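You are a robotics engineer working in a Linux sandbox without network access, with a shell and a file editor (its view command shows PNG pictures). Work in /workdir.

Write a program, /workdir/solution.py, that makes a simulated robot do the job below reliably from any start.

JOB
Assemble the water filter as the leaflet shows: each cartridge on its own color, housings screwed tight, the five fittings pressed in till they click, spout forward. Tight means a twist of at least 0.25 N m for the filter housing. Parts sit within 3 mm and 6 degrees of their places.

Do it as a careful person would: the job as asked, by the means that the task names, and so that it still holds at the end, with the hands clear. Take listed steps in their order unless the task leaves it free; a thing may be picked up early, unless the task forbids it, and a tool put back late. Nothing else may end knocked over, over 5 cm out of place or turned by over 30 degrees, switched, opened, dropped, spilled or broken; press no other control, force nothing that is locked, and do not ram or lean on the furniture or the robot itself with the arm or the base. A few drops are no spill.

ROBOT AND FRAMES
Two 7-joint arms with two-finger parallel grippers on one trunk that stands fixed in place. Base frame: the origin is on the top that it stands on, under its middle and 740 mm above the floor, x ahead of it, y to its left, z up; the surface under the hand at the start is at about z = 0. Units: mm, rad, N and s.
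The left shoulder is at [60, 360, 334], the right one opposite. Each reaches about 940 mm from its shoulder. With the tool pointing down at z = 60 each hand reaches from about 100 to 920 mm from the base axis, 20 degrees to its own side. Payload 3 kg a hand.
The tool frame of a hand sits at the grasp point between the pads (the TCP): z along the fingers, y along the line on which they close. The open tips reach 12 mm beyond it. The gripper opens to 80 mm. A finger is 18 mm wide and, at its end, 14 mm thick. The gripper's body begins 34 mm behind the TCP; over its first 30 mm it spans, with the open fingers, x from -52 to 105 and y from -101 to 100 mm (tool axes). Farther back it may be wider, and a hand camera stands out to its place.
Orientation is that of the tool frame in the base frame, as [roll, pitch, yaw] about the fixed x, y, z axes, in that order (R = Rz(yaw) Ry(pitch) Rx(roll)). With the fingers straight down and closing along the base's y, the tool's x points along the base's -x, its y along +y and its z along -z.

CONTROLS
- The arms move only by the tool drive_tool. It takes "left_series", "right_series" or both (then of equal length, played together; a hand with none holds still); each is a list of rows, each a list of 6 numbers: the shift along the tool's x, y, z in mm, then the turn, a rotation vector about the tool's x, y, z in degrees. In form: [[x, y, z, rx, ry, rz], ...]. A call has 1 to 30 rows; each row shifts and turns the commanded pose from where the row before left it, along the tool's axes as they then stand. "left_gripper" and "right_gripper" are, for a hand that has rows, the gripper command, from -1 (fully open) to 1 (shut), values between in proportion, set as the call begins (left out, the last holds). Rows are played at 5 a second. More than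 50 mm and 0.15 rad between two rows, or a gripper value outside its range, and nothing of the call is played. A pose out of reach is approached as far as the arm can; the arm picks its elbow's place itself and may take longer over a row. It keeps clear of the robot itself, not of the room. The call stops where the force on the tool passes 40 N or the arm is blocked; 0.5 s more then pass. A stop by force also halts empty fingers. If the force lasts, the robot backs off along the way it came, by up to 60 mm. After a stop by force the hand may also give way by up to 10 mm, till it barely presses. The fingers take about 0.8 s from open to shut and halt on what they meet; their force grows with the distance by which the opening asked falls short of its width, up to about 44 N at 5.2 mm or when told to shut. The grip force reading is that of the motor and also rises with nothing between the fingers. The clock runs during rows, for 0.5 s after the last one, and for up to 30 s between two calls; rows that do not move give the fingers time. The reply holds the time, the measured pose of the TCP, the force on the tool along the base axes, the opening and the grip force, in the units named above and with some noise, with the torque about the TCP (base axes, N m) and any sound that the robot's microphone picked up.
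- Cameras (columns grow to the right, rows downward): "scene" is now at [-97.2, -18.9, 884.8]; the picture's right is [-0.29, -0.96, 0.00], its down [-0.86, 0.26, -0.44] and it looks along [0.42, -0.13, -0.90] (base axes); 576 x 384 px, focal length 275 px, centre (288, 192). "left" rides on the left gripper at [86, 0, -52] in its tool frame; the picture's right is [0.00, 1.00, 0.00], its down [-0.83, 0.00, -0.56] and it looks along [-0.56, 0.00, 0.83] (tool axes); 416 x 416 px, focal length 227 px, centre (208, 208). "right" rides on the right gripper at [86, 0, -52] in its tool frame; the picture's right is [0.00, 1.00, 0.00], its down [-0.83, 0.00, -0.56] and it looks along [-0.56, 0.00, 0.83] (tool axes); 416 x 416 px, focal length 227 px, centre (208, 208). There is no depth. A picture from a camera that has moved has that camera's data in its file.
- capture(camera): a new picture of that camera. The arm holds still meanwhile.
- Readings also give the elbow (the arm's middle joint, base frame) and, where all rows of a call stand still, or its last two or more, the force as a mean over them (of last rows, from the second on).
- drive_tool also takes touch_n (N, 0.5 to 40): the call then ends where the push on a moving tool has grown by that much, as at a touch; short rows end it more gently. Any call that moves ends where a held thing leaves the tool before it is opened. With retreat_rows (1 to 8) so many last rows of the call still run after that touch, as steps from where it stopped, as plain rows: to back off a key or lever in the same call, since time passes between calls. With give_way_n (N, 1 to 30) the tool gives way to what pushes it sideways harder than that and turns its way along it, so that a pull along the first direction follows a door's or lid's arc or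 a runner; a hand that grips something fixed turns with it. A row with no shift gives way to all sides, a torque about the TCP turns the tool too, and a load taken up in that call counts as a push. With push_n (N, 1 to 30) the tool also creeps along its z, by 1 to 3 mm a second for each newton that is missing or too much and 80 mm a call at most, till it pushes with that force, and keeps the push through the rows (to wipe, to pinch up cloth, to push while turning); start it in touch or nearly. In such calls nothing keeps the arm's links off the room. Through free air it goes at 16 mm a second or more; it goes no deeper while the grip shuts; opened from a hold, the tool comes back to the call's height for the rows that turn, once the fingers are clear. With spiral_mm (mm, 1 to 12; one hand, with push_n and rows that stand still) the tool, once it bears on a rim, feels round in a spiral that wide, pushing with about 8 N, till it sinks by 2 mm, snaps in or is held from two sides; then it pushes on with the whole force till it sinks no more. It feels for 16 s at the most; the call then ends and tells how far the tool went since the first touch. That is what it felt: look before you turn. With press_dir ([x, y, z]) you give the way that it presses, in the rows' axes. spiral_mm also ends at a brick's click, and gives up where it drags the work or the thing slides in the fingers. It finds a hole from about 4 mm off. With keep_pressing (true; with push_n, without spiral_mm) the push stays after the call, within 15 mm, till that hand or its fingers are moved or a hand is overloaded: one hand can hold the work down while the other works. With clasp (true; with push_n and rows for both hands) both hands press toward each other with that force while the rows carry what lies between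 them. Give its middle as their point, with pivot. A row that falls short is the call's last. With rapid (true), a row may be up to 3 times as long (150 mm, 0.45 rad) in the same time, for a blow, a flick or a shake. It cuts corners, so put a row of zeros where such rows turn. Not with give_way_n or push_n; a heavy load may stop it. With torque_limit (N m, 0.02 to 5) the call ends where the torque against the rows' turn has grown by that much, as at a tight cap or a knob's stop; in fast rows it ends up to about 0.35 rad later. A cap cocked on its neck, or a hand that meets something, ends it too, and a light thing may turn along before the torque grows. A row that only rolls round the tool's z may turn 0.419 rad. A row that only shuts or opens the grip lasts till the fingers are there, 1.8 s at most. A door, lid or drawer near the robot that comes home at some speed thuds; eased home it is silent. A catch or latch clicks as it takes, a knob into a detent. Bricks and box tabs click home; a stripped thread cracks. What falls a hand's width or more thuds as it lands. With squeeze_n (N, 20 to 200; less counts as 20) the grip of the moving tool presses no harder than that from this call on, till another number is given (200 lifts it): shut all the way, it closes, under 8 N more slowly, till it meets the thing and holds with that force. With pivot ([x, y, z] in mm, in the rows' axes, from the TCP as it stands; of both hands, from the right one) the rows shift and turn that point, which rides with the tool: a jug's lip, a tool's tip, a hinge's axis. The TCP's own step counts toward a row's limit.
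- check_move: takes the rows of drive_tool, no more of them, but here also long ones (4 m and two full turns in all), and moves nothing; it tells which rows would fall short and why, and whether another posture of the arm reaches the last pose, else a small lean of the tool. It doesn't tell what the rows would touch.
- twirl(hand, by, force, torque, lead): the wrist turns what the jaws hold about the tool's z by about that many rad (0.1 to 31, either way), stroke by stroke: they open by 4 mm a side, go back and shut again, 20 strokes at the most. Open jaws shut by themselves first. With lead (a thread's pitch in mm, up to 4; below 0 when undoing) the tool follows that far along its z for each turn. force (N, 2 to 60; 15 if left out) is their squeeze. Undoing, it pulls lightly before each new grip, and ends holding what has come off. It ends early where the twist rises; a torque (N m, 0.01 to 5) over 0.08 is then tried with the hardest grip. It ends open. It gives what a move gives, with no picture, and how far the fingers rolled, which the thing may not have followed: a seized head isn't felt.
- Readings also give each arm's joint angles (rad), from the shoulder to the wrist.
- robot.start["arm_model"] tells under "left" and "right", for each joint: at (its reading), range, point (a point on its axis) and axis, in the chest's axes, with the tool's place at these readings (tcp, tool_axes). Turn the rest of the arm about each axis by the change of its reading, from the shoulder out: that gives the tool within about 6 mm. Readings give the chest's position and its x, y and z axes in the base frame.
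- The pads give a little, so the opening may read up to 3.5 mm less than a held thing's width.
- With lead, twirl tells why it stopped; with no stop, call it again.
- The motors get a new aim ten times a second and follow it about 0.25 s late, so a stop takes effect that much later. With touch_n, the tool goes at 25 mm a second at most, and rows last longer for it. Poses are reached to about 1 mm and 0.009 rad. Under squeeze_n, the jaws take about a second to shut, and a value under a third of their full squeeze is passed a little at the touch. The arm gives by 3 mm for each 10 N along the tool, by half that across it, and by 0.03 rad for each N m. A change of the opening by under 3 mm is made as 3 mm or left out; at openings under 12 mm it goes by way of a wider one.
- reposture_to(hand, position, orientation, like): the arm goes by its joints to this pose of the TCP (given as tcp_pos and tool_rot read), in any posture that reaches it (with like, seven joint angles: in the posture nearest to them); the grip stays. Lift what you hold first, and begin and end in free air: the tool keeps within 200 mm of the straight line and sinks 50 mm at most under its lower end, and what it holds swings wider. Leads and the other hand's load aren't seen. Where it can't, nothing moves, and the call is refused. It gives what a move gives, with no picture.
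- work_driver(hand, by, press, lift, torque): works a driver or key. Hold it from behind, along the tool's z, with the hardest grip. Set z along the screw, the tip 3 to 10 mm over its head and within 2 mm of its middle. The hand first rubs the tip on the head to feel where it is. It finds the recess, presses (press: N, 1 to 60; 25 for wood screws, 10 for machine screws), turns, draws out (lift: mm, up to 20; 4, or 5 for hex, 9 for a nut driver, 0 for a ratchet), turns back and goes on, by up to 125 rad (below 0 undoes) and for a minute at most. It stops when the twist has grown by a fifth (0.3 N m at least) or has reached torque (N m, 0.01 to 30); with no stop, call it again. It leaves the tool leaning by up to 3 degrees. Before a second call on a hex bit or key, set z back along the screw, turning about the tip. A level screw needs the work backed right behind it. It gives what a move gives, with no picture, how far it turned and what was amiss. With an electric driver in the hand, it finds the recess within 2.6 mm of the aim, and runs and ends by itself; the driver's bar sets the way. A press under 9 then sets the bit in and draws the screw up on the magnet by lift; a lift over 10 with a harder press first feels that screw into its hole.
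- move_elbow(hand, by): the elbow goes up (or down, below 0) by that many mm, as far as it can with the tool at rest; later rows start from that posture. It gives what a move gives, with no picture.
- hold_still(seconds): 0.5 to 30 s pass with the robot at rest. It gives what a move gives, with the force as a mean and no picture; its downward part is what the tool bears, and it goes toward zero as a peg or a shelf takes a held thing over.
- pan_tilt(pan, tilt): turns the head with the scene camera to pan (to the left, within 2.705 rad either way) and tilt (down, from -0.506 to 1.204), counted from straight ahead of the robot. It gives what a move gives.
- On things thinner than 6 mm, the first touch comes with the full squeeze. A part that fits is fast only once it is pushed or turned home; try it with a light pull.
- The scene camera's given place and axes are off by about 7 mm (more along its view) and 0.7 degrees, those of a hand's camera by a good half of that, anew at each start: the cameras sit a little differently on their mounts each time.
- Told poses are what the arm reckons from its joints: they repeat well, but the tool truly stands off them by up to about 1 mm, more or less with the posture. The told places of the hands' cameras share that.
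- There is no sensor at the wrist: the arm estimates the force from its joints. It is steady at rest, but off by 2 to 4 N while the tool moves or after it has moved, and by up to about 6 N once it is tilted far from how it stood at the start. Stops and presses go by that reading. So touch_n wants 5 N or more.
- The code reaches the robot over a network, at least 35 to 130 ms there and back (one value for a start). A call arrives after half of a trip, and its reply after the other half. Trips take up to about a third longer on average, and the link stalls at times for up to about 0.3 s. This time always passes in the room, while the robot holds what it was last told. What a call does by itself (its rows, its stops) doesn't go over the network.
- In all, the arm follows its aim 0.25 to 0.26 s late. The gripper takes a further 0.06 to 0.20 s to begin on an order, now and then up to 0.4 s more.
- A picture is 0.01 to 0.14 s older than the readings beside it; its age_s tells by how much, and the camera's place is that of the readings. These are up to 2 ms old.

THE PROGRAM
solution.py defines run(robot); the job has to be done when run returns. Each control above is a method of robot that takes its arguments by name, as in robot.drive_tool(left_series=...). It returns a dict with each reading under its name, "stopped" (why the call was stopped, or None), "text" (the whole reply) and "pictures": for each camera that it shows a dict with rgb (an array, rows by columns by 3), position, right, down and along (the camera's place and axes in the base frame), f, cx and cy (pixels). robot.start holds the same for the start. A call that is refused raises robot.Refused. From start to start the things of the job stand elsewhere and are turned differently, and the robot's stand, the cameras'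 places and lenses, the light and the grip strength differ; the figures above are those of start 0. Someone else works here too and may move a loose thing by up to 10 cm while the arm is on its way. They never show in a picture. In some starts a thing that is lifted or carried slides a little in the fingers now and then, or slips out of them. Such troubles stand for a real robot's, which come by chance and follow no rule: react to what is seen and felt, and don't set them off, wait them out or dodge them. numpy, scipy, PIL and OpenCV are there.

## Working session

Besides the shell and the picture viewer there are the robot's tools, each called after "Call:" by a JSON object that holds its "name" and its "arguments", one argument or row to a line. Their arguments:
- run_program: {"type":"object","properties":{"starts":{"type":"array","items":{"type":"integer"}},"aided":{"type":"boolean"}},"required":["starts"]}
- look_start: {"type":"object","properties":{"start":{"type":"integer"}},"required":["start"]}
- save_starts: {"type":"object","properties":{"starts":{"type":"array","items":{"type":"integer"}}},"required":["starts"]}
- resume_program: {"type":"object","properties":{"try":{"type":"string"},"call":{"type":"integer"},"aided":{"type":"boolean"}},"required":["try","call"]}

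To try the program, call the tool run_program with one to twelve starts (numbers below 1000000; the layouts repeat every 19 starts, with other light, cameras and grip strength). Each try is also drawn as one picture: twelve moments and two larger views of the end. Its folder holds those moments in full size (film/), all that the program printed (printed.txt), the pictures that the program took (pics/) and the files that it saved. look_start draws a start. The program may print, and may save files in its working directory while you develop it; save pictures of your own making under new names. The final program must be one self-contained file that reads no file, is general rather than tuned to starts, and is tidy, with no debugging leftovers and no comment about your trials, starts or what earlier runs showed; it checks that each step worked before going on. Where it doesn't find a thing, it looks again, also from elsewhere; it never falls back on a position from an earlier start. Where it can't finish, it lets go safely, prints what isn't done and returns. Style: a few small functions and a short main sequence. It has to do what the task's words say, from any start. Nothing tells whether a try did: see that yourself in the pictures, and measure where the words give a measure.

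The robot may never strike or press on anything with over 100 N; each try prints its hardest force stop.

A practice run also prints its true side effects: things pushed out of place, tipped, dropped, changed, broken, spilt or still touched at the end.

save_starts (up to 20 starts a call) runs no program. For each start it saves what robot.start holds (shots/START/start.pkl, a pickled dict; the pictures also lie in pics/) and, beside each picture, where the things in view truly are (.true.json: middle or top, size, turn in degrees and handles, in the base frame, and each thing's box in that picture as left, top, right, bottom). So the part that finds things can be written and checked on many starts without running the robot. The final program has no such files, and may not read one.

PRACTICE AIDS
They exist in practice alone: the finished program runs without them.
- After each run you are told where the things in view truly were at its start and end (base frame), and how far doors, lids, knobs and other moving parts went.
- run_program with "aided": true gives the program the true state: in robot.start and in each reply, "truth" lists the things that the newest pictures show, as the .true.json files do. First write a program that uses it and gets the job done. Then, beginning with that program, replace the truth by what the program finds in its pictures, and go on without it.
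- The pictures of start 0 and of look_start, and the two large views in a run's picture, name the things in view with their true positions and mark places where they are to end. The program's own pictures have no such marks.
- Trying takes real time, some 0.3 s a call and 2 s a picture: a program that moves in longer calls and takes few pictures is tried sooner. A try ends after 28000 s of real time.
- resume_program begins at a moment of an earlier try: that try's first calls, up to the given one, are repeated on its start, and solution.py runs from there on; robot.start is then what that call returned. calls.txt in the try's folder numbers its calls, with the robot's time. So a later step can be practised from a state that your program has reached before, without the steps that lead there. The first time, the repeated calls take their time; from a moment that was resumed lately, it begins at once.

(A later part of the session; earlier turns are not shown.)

Call:
{"name": "run_program", "arguments": {
  "starts": [8,13],
  "aided": true
}}

```text
start 8: the program ran to its end; ended at 789 s after 416 calls; force stops 0; side effects: none; picture: runs/011_start8/film.png
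truly, at the start (base frame, mm): seal ring middle [203.0, 536.0, 21.0], turned -84.0 degrees; sediment cartridge middle [404.0, 490.0, 49.0], turned -102.0 degrees; seal ring middle [212.0, 446.0, 21.0], turned -84.0 degrees; carbon cartridge middle [411.0, 150.0, 39.0], turned 96.0 degrees; seal ring middle [222.0, 357.0, 21.0], turned -84.0 degrees; mineral cartridge middle [426.0, 556.0, 49.0], turned -22.0 degrees; filter housing middle [490.0, 109.0, 29.0], turned 119.0 degrees; filter housing middle [425.0, -159.0, 39.0], turned 32.0 degrees; filter housing middle [471.0, -271.0, 39.0], turned -75.0 degrees; inlet elbow middle [135.0, -92.0, 9.0], turned 15.0 degrees; pressure gauge middle [197.0, -166.0, 28.0], turned 165.0 degrees; flush stopper middle [178.0, 18.0, 10.0], turned -155.0 degrees; tap knob middle [352.0, -130.0, 26.0], turned -147.0 degrees; filter spout middle [297.0, -236.0, 74.0], turned -91.0 degrees; water filter leaflet middle [645.0, 150.0, 133.0], turned -90.0 degrees; gray rib board middle [317.0, 458.0, 9.0], turned -84.0 degrees
truly, at the end (base frame, mm): sediment cartridge middle [404.0, 490.0, 49.0], turned -102.0 degrees; seal ring middle [212.0, 446.0, 21.0], turned -84.0 degrees; carbon cartridge middle [411.0, 150.0, 39.0], turned 96.0 degrees; seal ring middle [335.0, 237.0, 42.0], turned -144.0 degrees; mineral cartridge middle [426.0, 556.0, 49.0], turned -22.0 degrees; filter housing middle [490.0, 109.0, 29.0], turned 119.0 degrees; filter housing middle [425.0, -160.0, 39.0], turned 32.0 degrees; filter housing middle [471.0, -271.0, 39.0], turned -75.0 degrees; inlet elbow middle [261.0, 266.0, 62.0], turned -90.0 degrees; pressure gauge middle [261.0, 202.0, 60.0], turned 71.0 degrees; flush stopper middle [261.0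, 146.0, 57.0], turned 123.0 degrees; tap knob middle [261.0, 94.0, 57.0], turned -98.0 degrees; filter spout middle [236.0, 35.0, 102.0], turned -73.0 degrees; filter base middle [305.0, 150.0, 32.0], turned -90.0 degrees; gray peg board middle [359.0, -153.0, 13.0], turned -91.0 degrees; water filter leaflet middle [645.0, 150.0, 133.0], turned -90.0 degrees
END t789 real 1026 cpu 165 setbacks 7 []

start 13: the program ran to its end; ended at 679 s after 365 calls; force stops 1, the hardest at 40 N; side effects: none; picture: runs/011_start13/film.png
truly, at the start (base frame, mm): seal ring middle [252.0, 433.0, 21.0], turned -87.0 degrees; sediment cartridge middle [439.0, 464.0, 49.0], turned 144.0 degrees; seal ring middle [256.0, 343.0, 21.0], turned -87.0 degrees; carbon cartridge middle [333.0, 259.0, 49.0], turned 142.0 degrees; seal ring middle [260.0, 253.0, 21.0], turned -87.0 degrees; mineral cartridge middle [464.0, 369.0, 49.0], turned -173.0 degrees; filter housing middle [453.0, 0.0, 29.0], turned -44.0 degrees; filter housing middle [479.0, -214.0, 39.0], turned 155.0 degrees; filter housing middle [493.0, -346.0, 39.0], turned 124.0 degrees; inlet elbow middle [205.0, -302.0, 19.0], turned -91.0 degrees; pressure gauge middle [232.0, -402.0, 18.0], turned -153.0 degrees; flush stopper middle [150.0, -247.0, 9.0], turned 157.0 degrees; tap knob middle [366.0, -248.0, 26.0], turned -150.0 degrees; filter spout middle [294.0, -340.0, 74.0], turned -90.0 degrees; water filter leaflet middle [645.0, 50.0, 133.0], turned -90.0 degrees; gray peg board middle [355.0, -255.0, 13.0], turned -90.0 degrees
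truly, at the end (base frame, mm): seal ring middle [336.0, -36.0, 42.0], turned -81.0 degrees; sediment cartridge middle [439.0, 464.0, 49.0], turned 144.0 degrees; seal ring middle [335.0, 50.0, 42.0], turned -159.0 degrees; carbon cartridge middle [333.0, 259.0, 49.0], turned 142.0 degrees; seal ring middle [336.0, 136.0, 42.0], turned -58.0 degrees; filter housing middle [453.0, 0.0, 29.0], turned -44.0 degrees; filter housing middle [478.0, -215.0, 39.0], turned 154.0 degrees; filter housing middle [491.0, -347.0, 39.0], turned 124.0 degrees; inlet elbow middle [203.0, -301.0, 19.0], turned -92.0 degrees; pressure gauge middle [232.0, -402.0, 18.0], turned -153.0 degrees; flush stopper middle [150.0, -247.0, 9.0], turned 157.0 degrees; tap knob middle [261.0, -6.0, 57.0], turned -34.0 degrees; filter spout middle [204.0, -134.0, 25.0], turned 7.0 degrees; filter base middle [305.0, 50.0, 32.0], turned -90.0 degrees; gray peg board middle [354.0, -254.0, 13.0], turned -90.0 degrees; water filter leaflet middle [645.0, 50.0, 133.0], turned -90.0 degrees
END t678 real 777 cpu 113 setbacks 16 []
```

```bash
cd /workdir; ls; wc -l src/*
```

```text
ba.py
build.py
cal_004_right.npy
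cal_005_left.npy
cal_005_right.npy
dims.py
ds.py
e1.py
e2.py
e3.py
e4.py
fake.py
k.py
lib.py
logm.py
mont.py
par.sh
pics
runs
shots
show.py
solution.py
src
start0
t.py
tc.py
tp.py
tv.py
tva.sh
tw.py
v
x_collect.py
x_debug.py
  222 src/a_geom.py
   60 src/b_models.py
  130 src/c_kin.py
  332 src/d_vision.py
  169 src/e_robot.py
   60 src/exp_lib.py
  232 src/f_plan.py
  110 src/g_look.py
   58 src/h_handle.py
 1373 total
```

```bash
cd /workdir; cat src/a_geom.py src/b_models.py
```

```text
"""Assembles the water filter in the leaflet's order: seal rings, cartridges, housings, fittings, spout.

Every thing has a model made of boxes and cylinders. The models are fitted to the hand cameras'
pictures, and the same models tell which grasps and arm paths are free. Units: mm, rad, N.
"""
import contextlib
import itertools
from collections import namedtuple

import cv2
import numpy as np
from scipy.sparse.csgraph import dijkstra
from scipy.spatial.transform import Rotation

DEG = np.pi / 180
RNG = np.random.default_rng(0)


class Setback(Exception):
    """A step did not work out; the part is looked for again and the step is planned anew."""


# ---------------------------------------------------------------- geometry

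def turn(axis, angle):
    """4x4 rotations about 'x', 'y' or 'z', for one angle or an array of them."""
    i, j = {"x": (1, 2), "y": (2, 0), "z": (0, 1)}[axis]
    T = np.zeros(np.shape(angle) + (4, 4)) + np.eye(4)
    T[..., i, i] = T[..., j, j] = np.cos(angle)
    T[..., j, i] = np.sin(angle)
    T[..., i, j] = -np.sin(angle)
    return T


def shift(x=0.0, y=0.0, z=0.0):
    """4x4 translations, for numbers or arrays."""
    xyz = np.stack(np.broadcast_arrays(x, y, z), -1)
    T = np.zeros(xyz.shape[:-1] + (4, 4)) + np.eye(4)
    T[..., :3, 3] = xyz
    return T


def small_motion(step):
    """The 4x4 matrix of a shift (step[:3]) and a rotation vector (step[3:])."""
    T = shift(*step[:3])
    T[:3, :3] = Rotation.from_rotvec(step[3:]).as_matrix()
    return T


def difference(a, b):
    """Shift and rotation vector that lead from pose a to pose b, in a's axes."""
    T = inv(a) @ b
    return np.r_[T[:3, 3], Rotation.from_matrix(T[:3, :3]).as_rotvec()]


def apply(T, points):
    return points @ np.swapaxes(T[..., :3, :3], -1, -2) + T[..., None, :3, 3]


def lean(T):
    """Angle between a pose's z and the vertical."""
    return np.arccos(np.clip(T[..., 2, 2], -1, 1))


def heading(T):
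    return np.arctan2(T[1, 0], T[0, 0])


def norm(v):
    return np.linalg.norm(v, axis=-1)


def circle(n):
    return np.arange(n) * 2 * np.pi / n


def ramp(value, zero, one):
    return np.clip((value - zero) / (one - zero), 0, 1)


inv = np.linalg.inv
Piece = namedtuple("Piece", "frame half round bore paint")


def box(x, y, z, paint=None, frame=np.eye(4)):
    """A box over the three ranges."""
    span = np.array([x, y, z], float)
    return Piece(frame @ shift(*span.mean(1)), np.ptp(span, axis=1) / 2, False, 0, paint)


def rod(diameter, z, paint=None, frame=np.eye(4), bore=0):
    """A cylinder or a tube along z."""
    r = diameter / 2
    return box((-r, r), (-r, r), z, paint, frame)._replace(round=True, bore=bore / 2)


def corners(piece):
    """Points whose convex hull is the piece."""
    flat = np.c_[np.cos(circle(32)), np.sin(circle(32))] if piece.round else [(1, 1), (1, -1), (-1, -1), (-1, 1)]
    unit = np.vstack([np.c_[flat, np.full(len(flat), z)] for z in (-1, 1)])
    return apply(piece.frame, unit * piece.half)


def depth_outside(piece, points):
    """Signed distance of points (in the model's frame) from the piece."""
    p = np.abs((points - piece.frame[:3, 3]) @ piece.frame[:3, :3])
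    d = p - piece.half
    if piece.round:
        r = norm(p[..., :2])
        d = np.stack([np.maximum(r - piece.half[0], piece.bore - r) if piece.bore else r - piece.half[0], d[..., 2]], -1)
    return norm(np.maximum(d, 0)) + np.minimum(d.max(-1), 0)


def ray_hit(piece, origins, rays):
    """How far along each ray the piece begins; inf where the ray misses it."""
    o, d = (origins - piece.frame[:3, 3]) @ piece.frame[:3, :3], rays @ piece.frame[:3, :3] + 1e-9
    middle, half = -o / d, piece.half / np.abs(d)
    if not piece.round:
        near, far = (middle - half).max(-1), (middle + half).min(-1)
    else:
        speed = d[..., 0] ** 2 + d[..., 1] ** 2
        closest = -(o[..., 0] * d[..., 0] + o[..., 1] * d[..., 1]) / speed
        miss = (o[..., 0] ** 2 + o[..., 1] ** 2) / speed - closest ** 2
        outer, inner = (np.sqrt(np.maximum(r ** 2 / speed - miss, 0)) for r in (piece.half[0], piece.bore))
        near = np.maximum(closest - outer, middle[..., 2] - half[..., 2])
        far = np.minimum(closest + outer, middle[..., 2] + half[..., 2])
        near = np.where(np.abs(near - closest) < inner, closest + inner, near)
    return np.where((near < far) & (near > 0), near, np.inf)


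def edges(piece, spacing):
    """Points on a piece's sharp edges, and the edges' directions there."""
    points = []
    if piece.round:
        for r in {piece.half[0], piece.bore} - {0}:
            points += [((r * np.cos(a), r * np.sin(a), z), (-np.sin(a), np.cos(a), 0))
                       for a in circle(int(max(6 * r / spacing, min(2 * r, 18)))) for z in (-piece.half[2], piece.half[2])]
    else:
        for i in range(3):
            points += [(np.roll((t, u, v), i) * piece.half, np.eye(3)[i])
                       for t in spread(2 * piece.half[i] / spacing) for u in (-1, 1) for v in (-1, 1)]
    points = np.array(points) @ piece.frame[:3, :3].T
    points[:, 0] += piece.frame[:3, 3]
    return points


def spread(count):
    """About that many numbers, evenly spread between -1 and 1."""
    count = int(count + 0.7)
    return (2 * np.arange(count) + 1) / max(count, 1) - 1


class Model:
    """The shape of a thing: painted pieces for the cameras, and the hull that the hands keep off.

    key is the paint to look for first, leans are the angles from upright at which the thing can rest,
    headings the ways in which it may be turned when it stands, and askew further turns to look for.
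    """

    def __init__(self, pieces, hull=None, key=None, leans=(0,), headings=(0,), askew=()):
        self.pieces, self.hull, self.key = pieces, hull or pieces, key
        self.points = np.vstack([corners(p) for p in self.hull])
        self.low, self.high = self.points.min(0), self.points.max(0)
        self.middle = (self.low + self.high) / 2
        self.radius = norm(self.points - self.middle).max()
        self.spacing = self.radius / 9
        self.edges = np.vstack([edges(p, self.spacing) for p in pieces])
        self.round = len(headings) == 1
        self.leans = np.array(leans) * DEG
        self.rests = np.array([turn("z", a) @ turn("x", b) for b in self.leans
                               for a in (circle(30) if np.sin(b) > 0.1 else headings)]
                              + [turn("z", a) @ tilted for tilted in askew for a in circle(20)])

    def set_down(self, turns, spots):
        """Poses with these turns that have the middle over the spots and the lowest point at their height."""
        points = apply(turns, self.points - self.middle)
        return shift(spots[..., 0], spots[..., 1], spots[..., 2] - points[..., 2].min(-1)) @ turns @ shift(*-self.middle)

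    def distance(self, pose, balls, limit=40.0):
        """How far balls (..., 4: centre and radius) are from the thing at this pose, up to limit."""
        result = np.full(balls.shape[:-1], limit)
        local = (balls[..., :3] - pose[:3, 3]) @ pose[:3, :3]
        near = np.maximum(self.low - local, local - self.high).max(-1) < balls[..., 3] + limit
        if near.any():
            local, radii = local[near], balls[..., 3][near]
            result[near] = np.minimum(limit, np.min([depth_outside(p, local) for p in self.hull], 0) - radii)
        return result


def move_balls(T, balls):
    centres = apply(T, balls[:, :3])
    return np.concatenate([centres, np.broadcast_to(balls[:, 3:], centres.shape[:-1] + (1,))], -1)


def ball_grid(xs, ys, zs, radius):
    return np.array([(x, y, z, radius) for x in xs for y in ys for z in zs], float)


def cheapest_path(cost, true_cost, patience):
    """The cheapest path from node 0 to node 1, or None.

    cost holds a guess for each edge (0: no edge); true_cost is asked only for edges on promising paths.
    """
    known = np.zeros(cost.shape, bool)
    for _ in range(patience):
        lengths, previous = dijkstra(cost, directed=False, indices=1, return_predecessors=True)
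        if np.isinf(lengths[0]):
            break
        path = [0]
        while path[-1] != 1:
            path.append(previous[path[-1]])
        for a, b in zip(path, path[1:]):
            if not known[a, b]:
                guess, known[a, b], known[b, a] = max(cost[a, b], cost[b, a]), True, True
                cost[a, b] = cost[b, a] = true_cost(a, b)
                if not 0 < cost[a, b] <= guess:
                    break
        else:
            return path
    return None


# ---------------------------------------------------------------- the things
# A part's z is up when it is assembled, and its origin is the middle of its lower end.

BASE_TOP, PORT_TOP, NECK_TOP, PEG_TOP, STEM = 39.2, 52.2, 53.8, 63.0, 11.3
NECKS = {"white": (30, 86), "black": (30, 0), "green": (30, -86)}
PORTS = {"blue": (-44, 108), "brass": (-44, 52), "red": (-44, -4), "black": (-44, -56), "white": (-44, -108)}
SQUARE = np.arange(-45, 46, 7.5) * DEG


def base_model():
    skin = (BASE_TOP, BASE_TOP + 0.2)
    hull = [box((-67.5, 67.5), (-129.5, 129.5), (0, BASE_TOP), "gray")]
    hull += [rod(46.8, (BASE_TOP, NECK_TOP), paint, shift(*at), bore=42) for paint, at in NECKS.items()]
    hull += [rod(12, (BASE_TOP, PEG_TOP), paint, shift(*at)) for paint, at in NECKS.items()]
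    hull += [rod(20, (BASE_TOP, PORT_TOP), paint, shift(*at), bore=11) for paint, at in PORTS.items()]
    floors = [rod(size, skin, paint, shift(*at)) for size, places in ((42, NECKS), (11, PORTS)) for paint, at in places.items()]
    labels = [box((-42.2, -35.4), (-16, 16), skin, paint, shift(*at)) for paint, at in NECKS.items()]
    return Model(hull + floors + labels, hull, "green", headings=SQUARE)


def spout_model():
    arch = [rod(8.6, (-5.5, 5.5), "chrome", shift(-26, 0, 90.5) @ turn("y", -a) @ shift(26)) for a in np.arange(11.25, 180, 22.5) * DEG]
    pipe = [rod(9.6, (0, STEM), "white"), rod(19.4, (STEM, 38.5), "white"), rod(8.6, (38.5, 90.5), "chrome"),
            rod(8.6, (77, 90.5), "chrome", shift(-52))]
    return Model(pipe + arch, key="white", leans=(0, 90, 270), headings=circle(30))


def cartridge_model(paint):
    return Model([rod(37.3, (0.3, 77.7), paint, bore=13), rod(13, (3, 75), "black")], [rod(37.5, (0, 78))], paint, (0, 90))


SLAB = box((-165, 165), (-140, 140), (0, 10), "gray")
BASE = base_model()
RIB_BOARD = Model([SLAB] + [box((-141.5, -68.5), (y - 7, y + 7), (10, 18), "wood") for y in (-90, 0, 90)], key="gray", headings=SQUARE)
BAR_TOP, PEG_HOLES = 25.5, [(-35.2, -84), (-35.2, 76), (-115, -84), (-115, -4), (-115, 76)]
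BARS = [box((x - 14, x + 14), (-110, 111), (10, BAR_TOP), "wood") for x in (-35.2, -115)]
PEG_BOARD = Model([SLAB] + BARS + [rod(10.6, (BAR_TOP, BAR_TOP + 0.2), "black", shift(*at)) for at in PEG_HOLES], [SLAB] + BARS,
                  "gray", headings=SQUARE)
LEAFLET_FACE = box((0, 2), (-210.5, 210.5), (0, 297), "paper", shift(-96, 0, 6) @ turn("y", 30 * DEG))
LEAFLET = Model([LEAFLET_FACE], [LEAFLET_FACE, box((-97, 97), (-212, 212), (0, 10)), box((20, 97), (-212, 212), (0, 200))],
                "paper", headings=SQUARE)
RING = Model([rod(58.8, (0.8, 4.2), "red", bore=48.8)], [rod(58.8, (0, 5), bore=48.8)], "red")
HOUSING = Model([rod(56.5, (0.3, 14), "blue", bore=50.4), rod(55.3, (14, 82), "glass", bore=50.4), rod(56.5, (82, 87), "blue"),
                 rod(35, (87, 104.6), "blue")], [rod(57, (0, 88)), rod(35.5, (88, 105))], "blue", (0, 90, 180))
SIDEWAYS = shift(z=30.5) @ turn("y", np.pi / 2)
ELBOW = Model([rod(10, (0, STEM), "white"), rod(18, (STEM, 39.8), "blue"), rod(16.2, (0, 22.4), "blue", SIDEWAYS),
               rod(12.6, (22.4, 25.2), "white", SIDEWAYS)], key="blue", leans=(0, 90, 180, 270), headings=circle(30),
              askew=[turn("x", np.pi / 2) @ turn("z", roll * DEG) for roll in (45, 90, 135)])
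GAUGE = Model([rod(9.5, (0, STEM), "brass"), rod(14.2, (STEM, 19.8), "brass"), rod(37.7, (19.8, 34.2), "brass"),
               rod(34.7, (34.2, 34.5), "white")], key="brass", leans=(0, 55, 90, 180))
STOPPER = Model([rod(9.6, (0, STEM), "red"), rod(18, (STEM, 26.8), "red"), rod(21.7, (26.8, 31.7), "red")], key="red", leans=(0, 82, 180))
KNOB = Model([rod(9.5, (0, STEM), "gloss"), rod(17.5, (STEM, 15.6), "gloss"), rod(29.2, (15.6, 31.2), "gloss")], key="black",
             leans=(0, 90, 180))
SPOUT = spout_model()
FITTINGS = (ELBOW, GAUGE, STOPPER, KNOB, SPOUT)
CARTRIDGES = {paint: cartridge_model(paint) for paint in NECKS}
POLE = Model([rod(120, (0, 110)), box((0, 88), (-60, 60), (0, 110)), rod(56, (0, 1000)), box((-180, 60), (-90, 90), (800, 1000))])
PEDESTAL = Model([rod(172, (0, 40)), rod(140, (0, 250)), box((-160, 0), (-95, 95), (0, 130))])
```

```bash
cd /workdir; cat src/c_kin.py src/e_robot.py
```

```text
# ---------------------------------------------------------------- the arms and hands
# Figures are those of the right arm, stretched straight up, from its shoulder; the left is its mirror image.

JOINT_AXES = "zyzyzyz"
JOINT_POINTS = np.array([(0, 0, 0), (0, 0, 0), (0, 0, 316), (82.5, 0, 316), (0, 0, 700), (0, 0, 700), (-88, 0, 807)])
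TOOL_AT_ZERO = shift(-88, 0, 907)
JOINT_LOW = np.array([-2.862, -1.727, -2.862, 0.105, -2.862, -0.575, -3.647])
JOINT_HIGH = np.array([2.862, 1.727, 2.862, 3.036, 2.862, 3.124, 2.076])
JOINT_WEIGHT = np.array([1.2, 1.2, 1.0, 1.0, 0.7, 0.7, 0.5])
PARKED = np.array([0.45, -0.4, -1.3, 1.6, 0.0, 1.6, -0.4])
LINK_BALLS = {
    1: [(0, 55, 0, 62), (0, -55, 0, 62), (0, 0, 100, 62), (0, 0, 170, 60)],
    2: [(0, 0, 235, 60), (45, 25, 285, 60), (82, 55, 316, 56)],
    3: [(82, -55, 316, 56), (45, -25, 350, 60), (0, 0, 410, 60)],
    4: [(0, 0, 470, 58), (0, 35, 520, 52), (0, 70, 570, 42), (0, 85, 620, 38), (0, 65, 665, 50), (0, 65, 700, 58)],
    5: [(0, 0, 700, 52), (-45, 0, 700, 52), (-88, 0, 680, 50), (-88, 0, 725, 48)],
    6: [(-88, 0, 760, 48), (-88, 0, 785, 47), (-88, -65, 775, 30)],
}
LINK_BALLS = {link: np.array(balls, float) for link, balls in LINK_BALLS.items()}
PALM_BALLS = np.vstack([
    ball_grid((-13, 13), np.linspace(-94, 94, 17), [-41], 8), ball_grid((-14, 14), np.linspace(-85, 85, 9), [-62], 18),
    ball_grid([0], np.linspace(-72, 72, 7), [-88], 32), ball_grid((-46, -36), (-14, 0, 14), (-46, -61, -76), 9),
    [(90, 0, -61, 20), (92, 9, -55, 10), (92, -9, -55, 10), (65, 0, -69, 13), (45, 0, -76, 13)]])
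CAMERA_MOUNT = shift(86, 0, -52) @ turn("y", -34.2 * DEG) @ turn("z", np.pi / 2)
DOWN = turn("y", np.pi)


def finger_pieces(opening):
    """The two fingers, each as its tip, its slanted middle and its root."""
    y = opening / 2
    return [box((-9.5, 9.5), (y + a, y + b), z, frame=turn("z", side)) for side in (0, np.pi)
            for a, b, z in ((0, 14, (-9, 12)), (6, 22, (-22, -9)), (10, 27, (-40, -22)))]


def hand_balls(opening):
    """Balls and points that outline the hand at this opening, in the tool's frame."""
    y = opening / 2
    finger = np.vstack([ball_grid((-9, 0, 9), (y, y + 7, y + 14), (12, 5, -2, -9), 0),
                        ball_grid((-4, 4), [y + 14], [-17], 8), ball_grid((-3, 3), [y + 18], [-28], 9)])
    return np.vstack([finger, finger * (1, -1, 1, 1), PALM_BALLS])


def body_balls(model):
    """Balls that fill a model, for when it is carried."""
    balls = []
    for piece in model.hull:
        r, h = max(piece.half[:2]), piece.half[2]
        along = np.linspace(-1, 1, int(2 * h / r) + 2) * max(h - 0.6 * r, 0)
        balls.append(move_balls(piece.frame, ball_grid([0], [0], along, 1.15 * r)))
    return np.vstack(balls)


class Kinematics:
    """Forward and inverse kinematics of one arm, for many postures at once."""

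    def __init__(self, side):
        self.mirror = np.diag([1.0, -1.0 if side == "left" else 1.0, 1.0, 1.0])
        self.shoulder = self.mirror @ shift(60, -360, 334)

    def links(self, q):
        frames, T = [], self.shoulder
        for j, (axis, point) in enumerate(zip(JOINT_AXES, JOINT_POINTS)):
            step = turn(axis, q[..., j])
            step[..., :3, 3] = point - step[..., :3, :3] @ point
            T = T @ step
            frames.append(T)
        return frames

    def tool(self, q):
        return self.links(q)[-1] @ TOOL_AT_ZERO @ self.mirror

    def balls(self, q, hand):
        """Balls round the links and round the hand (given in the tool's frame), in the base frame."""
        frames = self.links(q)
        arm = np.concatenate([move_balls(frames[link], balls) for link, balls in LINK_BALLS.items()], -2)
        return arm, move_balls(frames[-1] @ TOOL_AT_ZERO @ self.mirror, hand)

    def postures(self, pose, spare=0.14):
        """Postures that reach a tool pose and stay off the joints' limits, swept over the last joint."""
        T = inv(self.shoulder) @ pose @ self.mirror
        q7 = np.tile(np.arange(JOINT_LOW[6] + spare, JOINT_HIGH[6] - spare, 0.04), 2)
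        R6 = T[:3, :3] @ turn("z", -q7)[:, :3, :3]
        v = -np.einsum("nji,nj->ni", R6, T[:3, 3] + R6 @ (88, 0, -207))
        upper, fore = np.hypot(82.5, 316), np.hypot(82.5, 384)
        with np.errstate(invalid="ignore"):
            q4 = np.arccos(((v ** 2).sum(1) - upper ** 2 - fore ** 2) / (2 * upper * fore))
            q4 += np.arctan2(82.5, 316) + np.arctan2(82.5, 384)
            u = turn("y", -q4)[:, :3, :3] @ (-82.5, 0, -316) + (82.5, 0, -384)
            branch = np.repeat([1, -1], len(q7) // 2)
            q6 = branch * np.arccos(u[:, 2] / np.hypot(v[:, 0], v[:, 2])) - np.arctan2(v[:, 0], v[:, 2])
        w = np.einsum("nij,nj->ni", turn("y", q6)[:, :3, :3], v)
        q5 = np.arctan2(0, u[:, 0]) - np.arctan2(w[:, 1], w[:, 0])
        R3 = R6 @ (turn("y", -q6) @ turn("z", -q5) @ turn("y", -q4))[:, :3, :3]
        q1, q2, q3 = np.arctan2(R3[:, 1, 2], R3[:, 0, 2]), lean(R3), np.arctan2(R3[:, 2, 1], -R3[:, 2, 0])
        q = np.c_[q1, q2, q3, q4, q5, q6, q7]
        q = np.vstack([q, q * (1, -1, 1, 1, 1, 1, 1) + (np.pi, 0, np.pi, 0, 0, 0, 0)])
        centre = (JOINT_LOW + JOINT_HIGH) / 2
        q = (q - centre + np.pi) % (2 * np.pi) - np.pi + centre
        return q[(joint_room(q) > spare) & (np.abs(q[:, 2]) < 2.1)]

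    def follow(self, q, poses):
        """The postures that the arm takes from q on along a row of tool poses, as far as it can reach them."""
        way, nudges = [], np.vstack([np.zeros(7), np.eye(7) * 1e-4])
        for pose in poses:
            for _ in range(5):
                T = inv(self.tool(q + nudges)) @ pose
                error = np.c_[T[:, :3, 3], 300 * Rotation.from_matrix(T[:, :3, :3]).as_rotvec()]
                if norm(error[0]) < 0.3:
                    break
                J = (error[0] - error[1:]).T / 1e-4
                q = q + J.T @ np.linalg.solve(J @ J.T + 25 * np.eye(6), error[0])
            if norm(error[0]) > 1 or joint_room(q) < 0.06:
                break
            way.append(q)
        return np.array(way).reshape(-1, 7)


def joint_room(q):
    return np.minimum(q - JOINT_LOW, JOINT_HIGH - q).min(-1)


def effort(a, b):
    return norm((a - b) * JOINT_WEIGHT)


def strain(q):
    """How awkward a posture is: near a joint's limit, twisted, or stretched out."""
    return 6 * np.maximum(0, 0.4 - joint_room(q)) + 0.4 * q[..., 2] ** 2 + 4 * np.maximum(0, 0.95 - q[..., 3])


# ---------------------------------------------------------------- moving the arms

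class Thing:
    def __init__(self, name, model, pose=None):
        self.name, self.model, self.pose = name, model, pose
        self.views = []             # the pictures that show it where it is now

    def middle(self):
        return apply(self.pose, self.model.middle[None])[0]


class Cell:
    """The robot with its latest readings, and everything that is known to stand around it."""

    def __init__(self, robot):
        self.robot, self.reply = robot, robot.start
        self.arms = [Arm(self, side) for side in ("left", "right")]
        self.all = [Thing("pole", POLE, shift())] + [Thing("pedestal", PEDESTAL, shift(60, y)) for y in (360, -360)]
        self.base, self.peg_board = Thing("filter base", BASE), Thing("peg board", PEG_BOARD)

    @property
    def things(self):
        """The things whose places are known."""
        return [thing for thing in self.all if thing.pose is not None]

    @contextlib.contextmanager
    def supposing(self, poses):
        """Take things to be at other poses for a while."""
        real = {thing: thing.pose for thing in poses}
        try:
            for thing, pose in poses.items():
                thing.pose = pose
            yield
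        finally:
            for thing, pose in real.items():
                thing.pose = pose

    def seat(self, part):
        return self.base.pose @ part.place

    def peg_holes(self):
        return [self.peg_board.pose @ shift(*at, BAR_TOP - STEM) for at in PEG_HOLES]

    def call(self, control, **arguments):
        try:
            self.reply = getattr(self.robot, control)(**arguments)
        except self.robot.Refused as refusal:
            raise Setback(f"{control} was refused: {refusal}")
        return self.reply

    def distance(self, balls, skip=()):
        """How far each ball is from the table and the things on it."""
        gaps = [t.model.distance(t.pose, balls) for t in self.things if t not in skip]
        return np.min(gaps + [balls[..., 2] - balls[..., 3]], 0)


def ball_gap(a, b):
    return (norm(a[..., :, None, :3] - b[..., None, :, :3]) - a[..., :, None, 3] - b[..., None, :, 3]).min((-1, -2))


def straight(a, b, step=20.0, angle=0.1):
    """Poses along the straight line from a to b, a itself left out."""
    d = difference(a, b)
    n = int(max(norm(d[:3]) / step, norm(d[3:]) / angle)) + 1
    return [a @ small_motion(d * i / n) for i in range(1, n + 1)]


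class Arm:
    def __init__(self, cell, side):
        self.cell, self.side, self.kin = cell, side, Kinematics(side)
        self.camera_error = np.zeros(6)
        self.load = np.zeros((0, 4))        # balls round what the hand carries, in the tool's frame

    def read(self, name):
        return np.array(self.cell.reply[f"{self.side}_{name}"], float)

    @property
    def q(self):
        return self.read("joint angles")

    @property
    def pose(self):
        T = shift(*self.read("tcp_pos"))
        T[:3, :3] = Rotation.from_euler("xyz", self.read("tool_rot")).as_matrix()
        return T

    @property
    def other(self):
        return next(arm for arm in self.cell.arms if arm is not self)

    def outline(self):
        return np.vstack([hand_balls(self.read("opening")), self.load])

    def room(self, q, hand, other_q=PARKED, skip=()):
        """The free room round the links and round the hand, for each posture."""
        links, hand = self.kin.balls(q, hand)
        fixed = np.vstack(self.other.kin.balls(other_q, PALM_BALLS[::4]))
        ends = np.concatenate([links[..., 14:, :], hand[..., ::3, :]], -2)
        robot = np.minimum(np.minimum(ball_gap(links, fixed), ball_gap(ends, fixed) - 20), ball_gap(ends, links[..., :7, :]))
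        return np.minimum(self.cell.distance(links[..., 3:, :], skip).min(-1), robot), self.cell.distance(hand, skip).min(-1)

    def way_is_free(self, a, b, hand):
        """Whether the joints can go straight from a to b. The room asked for grows away from the two ends."""
        way = np.linspace(a, b, int(effort(a, b) / 0.05) + 3)
        tcp = self.kin.tool(way)[:, :3, 3]
        room = np.minimum(*self.room(way, hand, self.other.q))
        needed = np.minimum(room[0] + norm(tcp - tcp[0]) / 10, room[-1] + norm(tcp - tcp[-1]) / 10)
        return (room > np.minimum(needed, 26) - 4).all()

    def route(self, goal):
        """Postures to pass through on a free way to the goal."""
        hand = self.outline()
        if self.way_is_free(self.q, goal, hand):
            return [goal]
        nodes = [self.q, goal, PARKED]
        for q in nodes[:2]:
            nodes += list(self.kin.follow(q, shift(z=np.arange(20, 250, 20)) @ self.kin.tool(q))[1::3])
        blends = np.array(nodes)[RNG.integers(len(nodes), size=(300, 2))].mean(1)
        nodes = np.vstack([nodes, blends + RNG.normal(0, 0.3, blends.shape)])
        room = np.minimum(*self.room(nodes, hand, self.other.q))
        nodes = nodes[(np.arange(len(nodes)) < 2) | ((room > 22) & (joint_room(nodes) > 0.1))][:80]
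        cost = effort(nodes[:, None], nodes) + 0.6
        path = cheapest_path(cost, lambda a, b: cost[a, b] * self.way_is_free(nodes[a], nodes[b], hand), 400)
        if not path:
            raise Setback("there is no free way for the arm")
        return nodes[path[1:]]

    def swing(self, goal):
        """Move the joints straight to a posture, in two halves where the tool would swing wide or low."""
        way = np.linspace(self.q, goal, 21)
        poses = self.kin.tool(way)
        tcp = poses[:, :3, 3]
        if norm(tcp - np.linspace(tcp[0], tcp[-1], 21)).max() > 170 or tcp[:, 2].min() < min(tcp[[0, -1], 2]) - 35:
            return self.swing(way[10]) and self.swing(goal)
        reply = self.cell.call("reposture_to", hand=self.side, position=tcp[-1].tolist(), like=goal.tolist(),
                               orientation=Rotation.from_matrix(poses[-1, :3, :3]).as_euler("xyz").tolist())
        if reply["stopped"]:
            raise Setback(f"the arm was stopped on its way: {reply['stopped']}")
        links = self.kin.balls(np.array([self.q, goal]), PALM_BALLS)[0]
        return norm(links[0] - links[1])[2:].max() < 90

    def travel(self, goal):
        """Go to a posture through free air, with the other arm parked."""
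        if goal is not PARKED and effort(self.other.q, PARKED) > 0.4:
            self.other.travel(PARKED)
        for _ in range(3):
            if all(self.swing(q) for q in self.route(goal)):
                return
        raise Setback("the arm does not take the planned posture")

    def rows(self, rows, opening=None, **options):
        if opening is not None:
            options[f"{self.side}_gripper"] = float(1 - opening / 40)
        return self.cell.call("drive_tool", **{f"{self.side}_series": np.asarray(rows, float).tolist()}, **options)

    def slide(self, goal, step=25.0, **options):
        """Move the tool along a straight line. Returns False if it was stopped on the way."""
        poses = [self.pose] + straight(self.pose, goal, step)
        rows = [difference(a, b) / (1, 1, 1, DEG, DEG, DEG) for a, b in zip(poses, poses[1:])]
        return not any(self.rows(rows[i:i + 30], **options)["stopped"] for i in range(0, len(rows), 30))

    def grip(self, opening, **options):
        self.rows(np.zeros((2, 6)), opening, **options)
        return self.read("opening")

    def capture(self):
        return View(self.cell.robot.capture(camera=self.side)["pictures"][self.side], self)
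```

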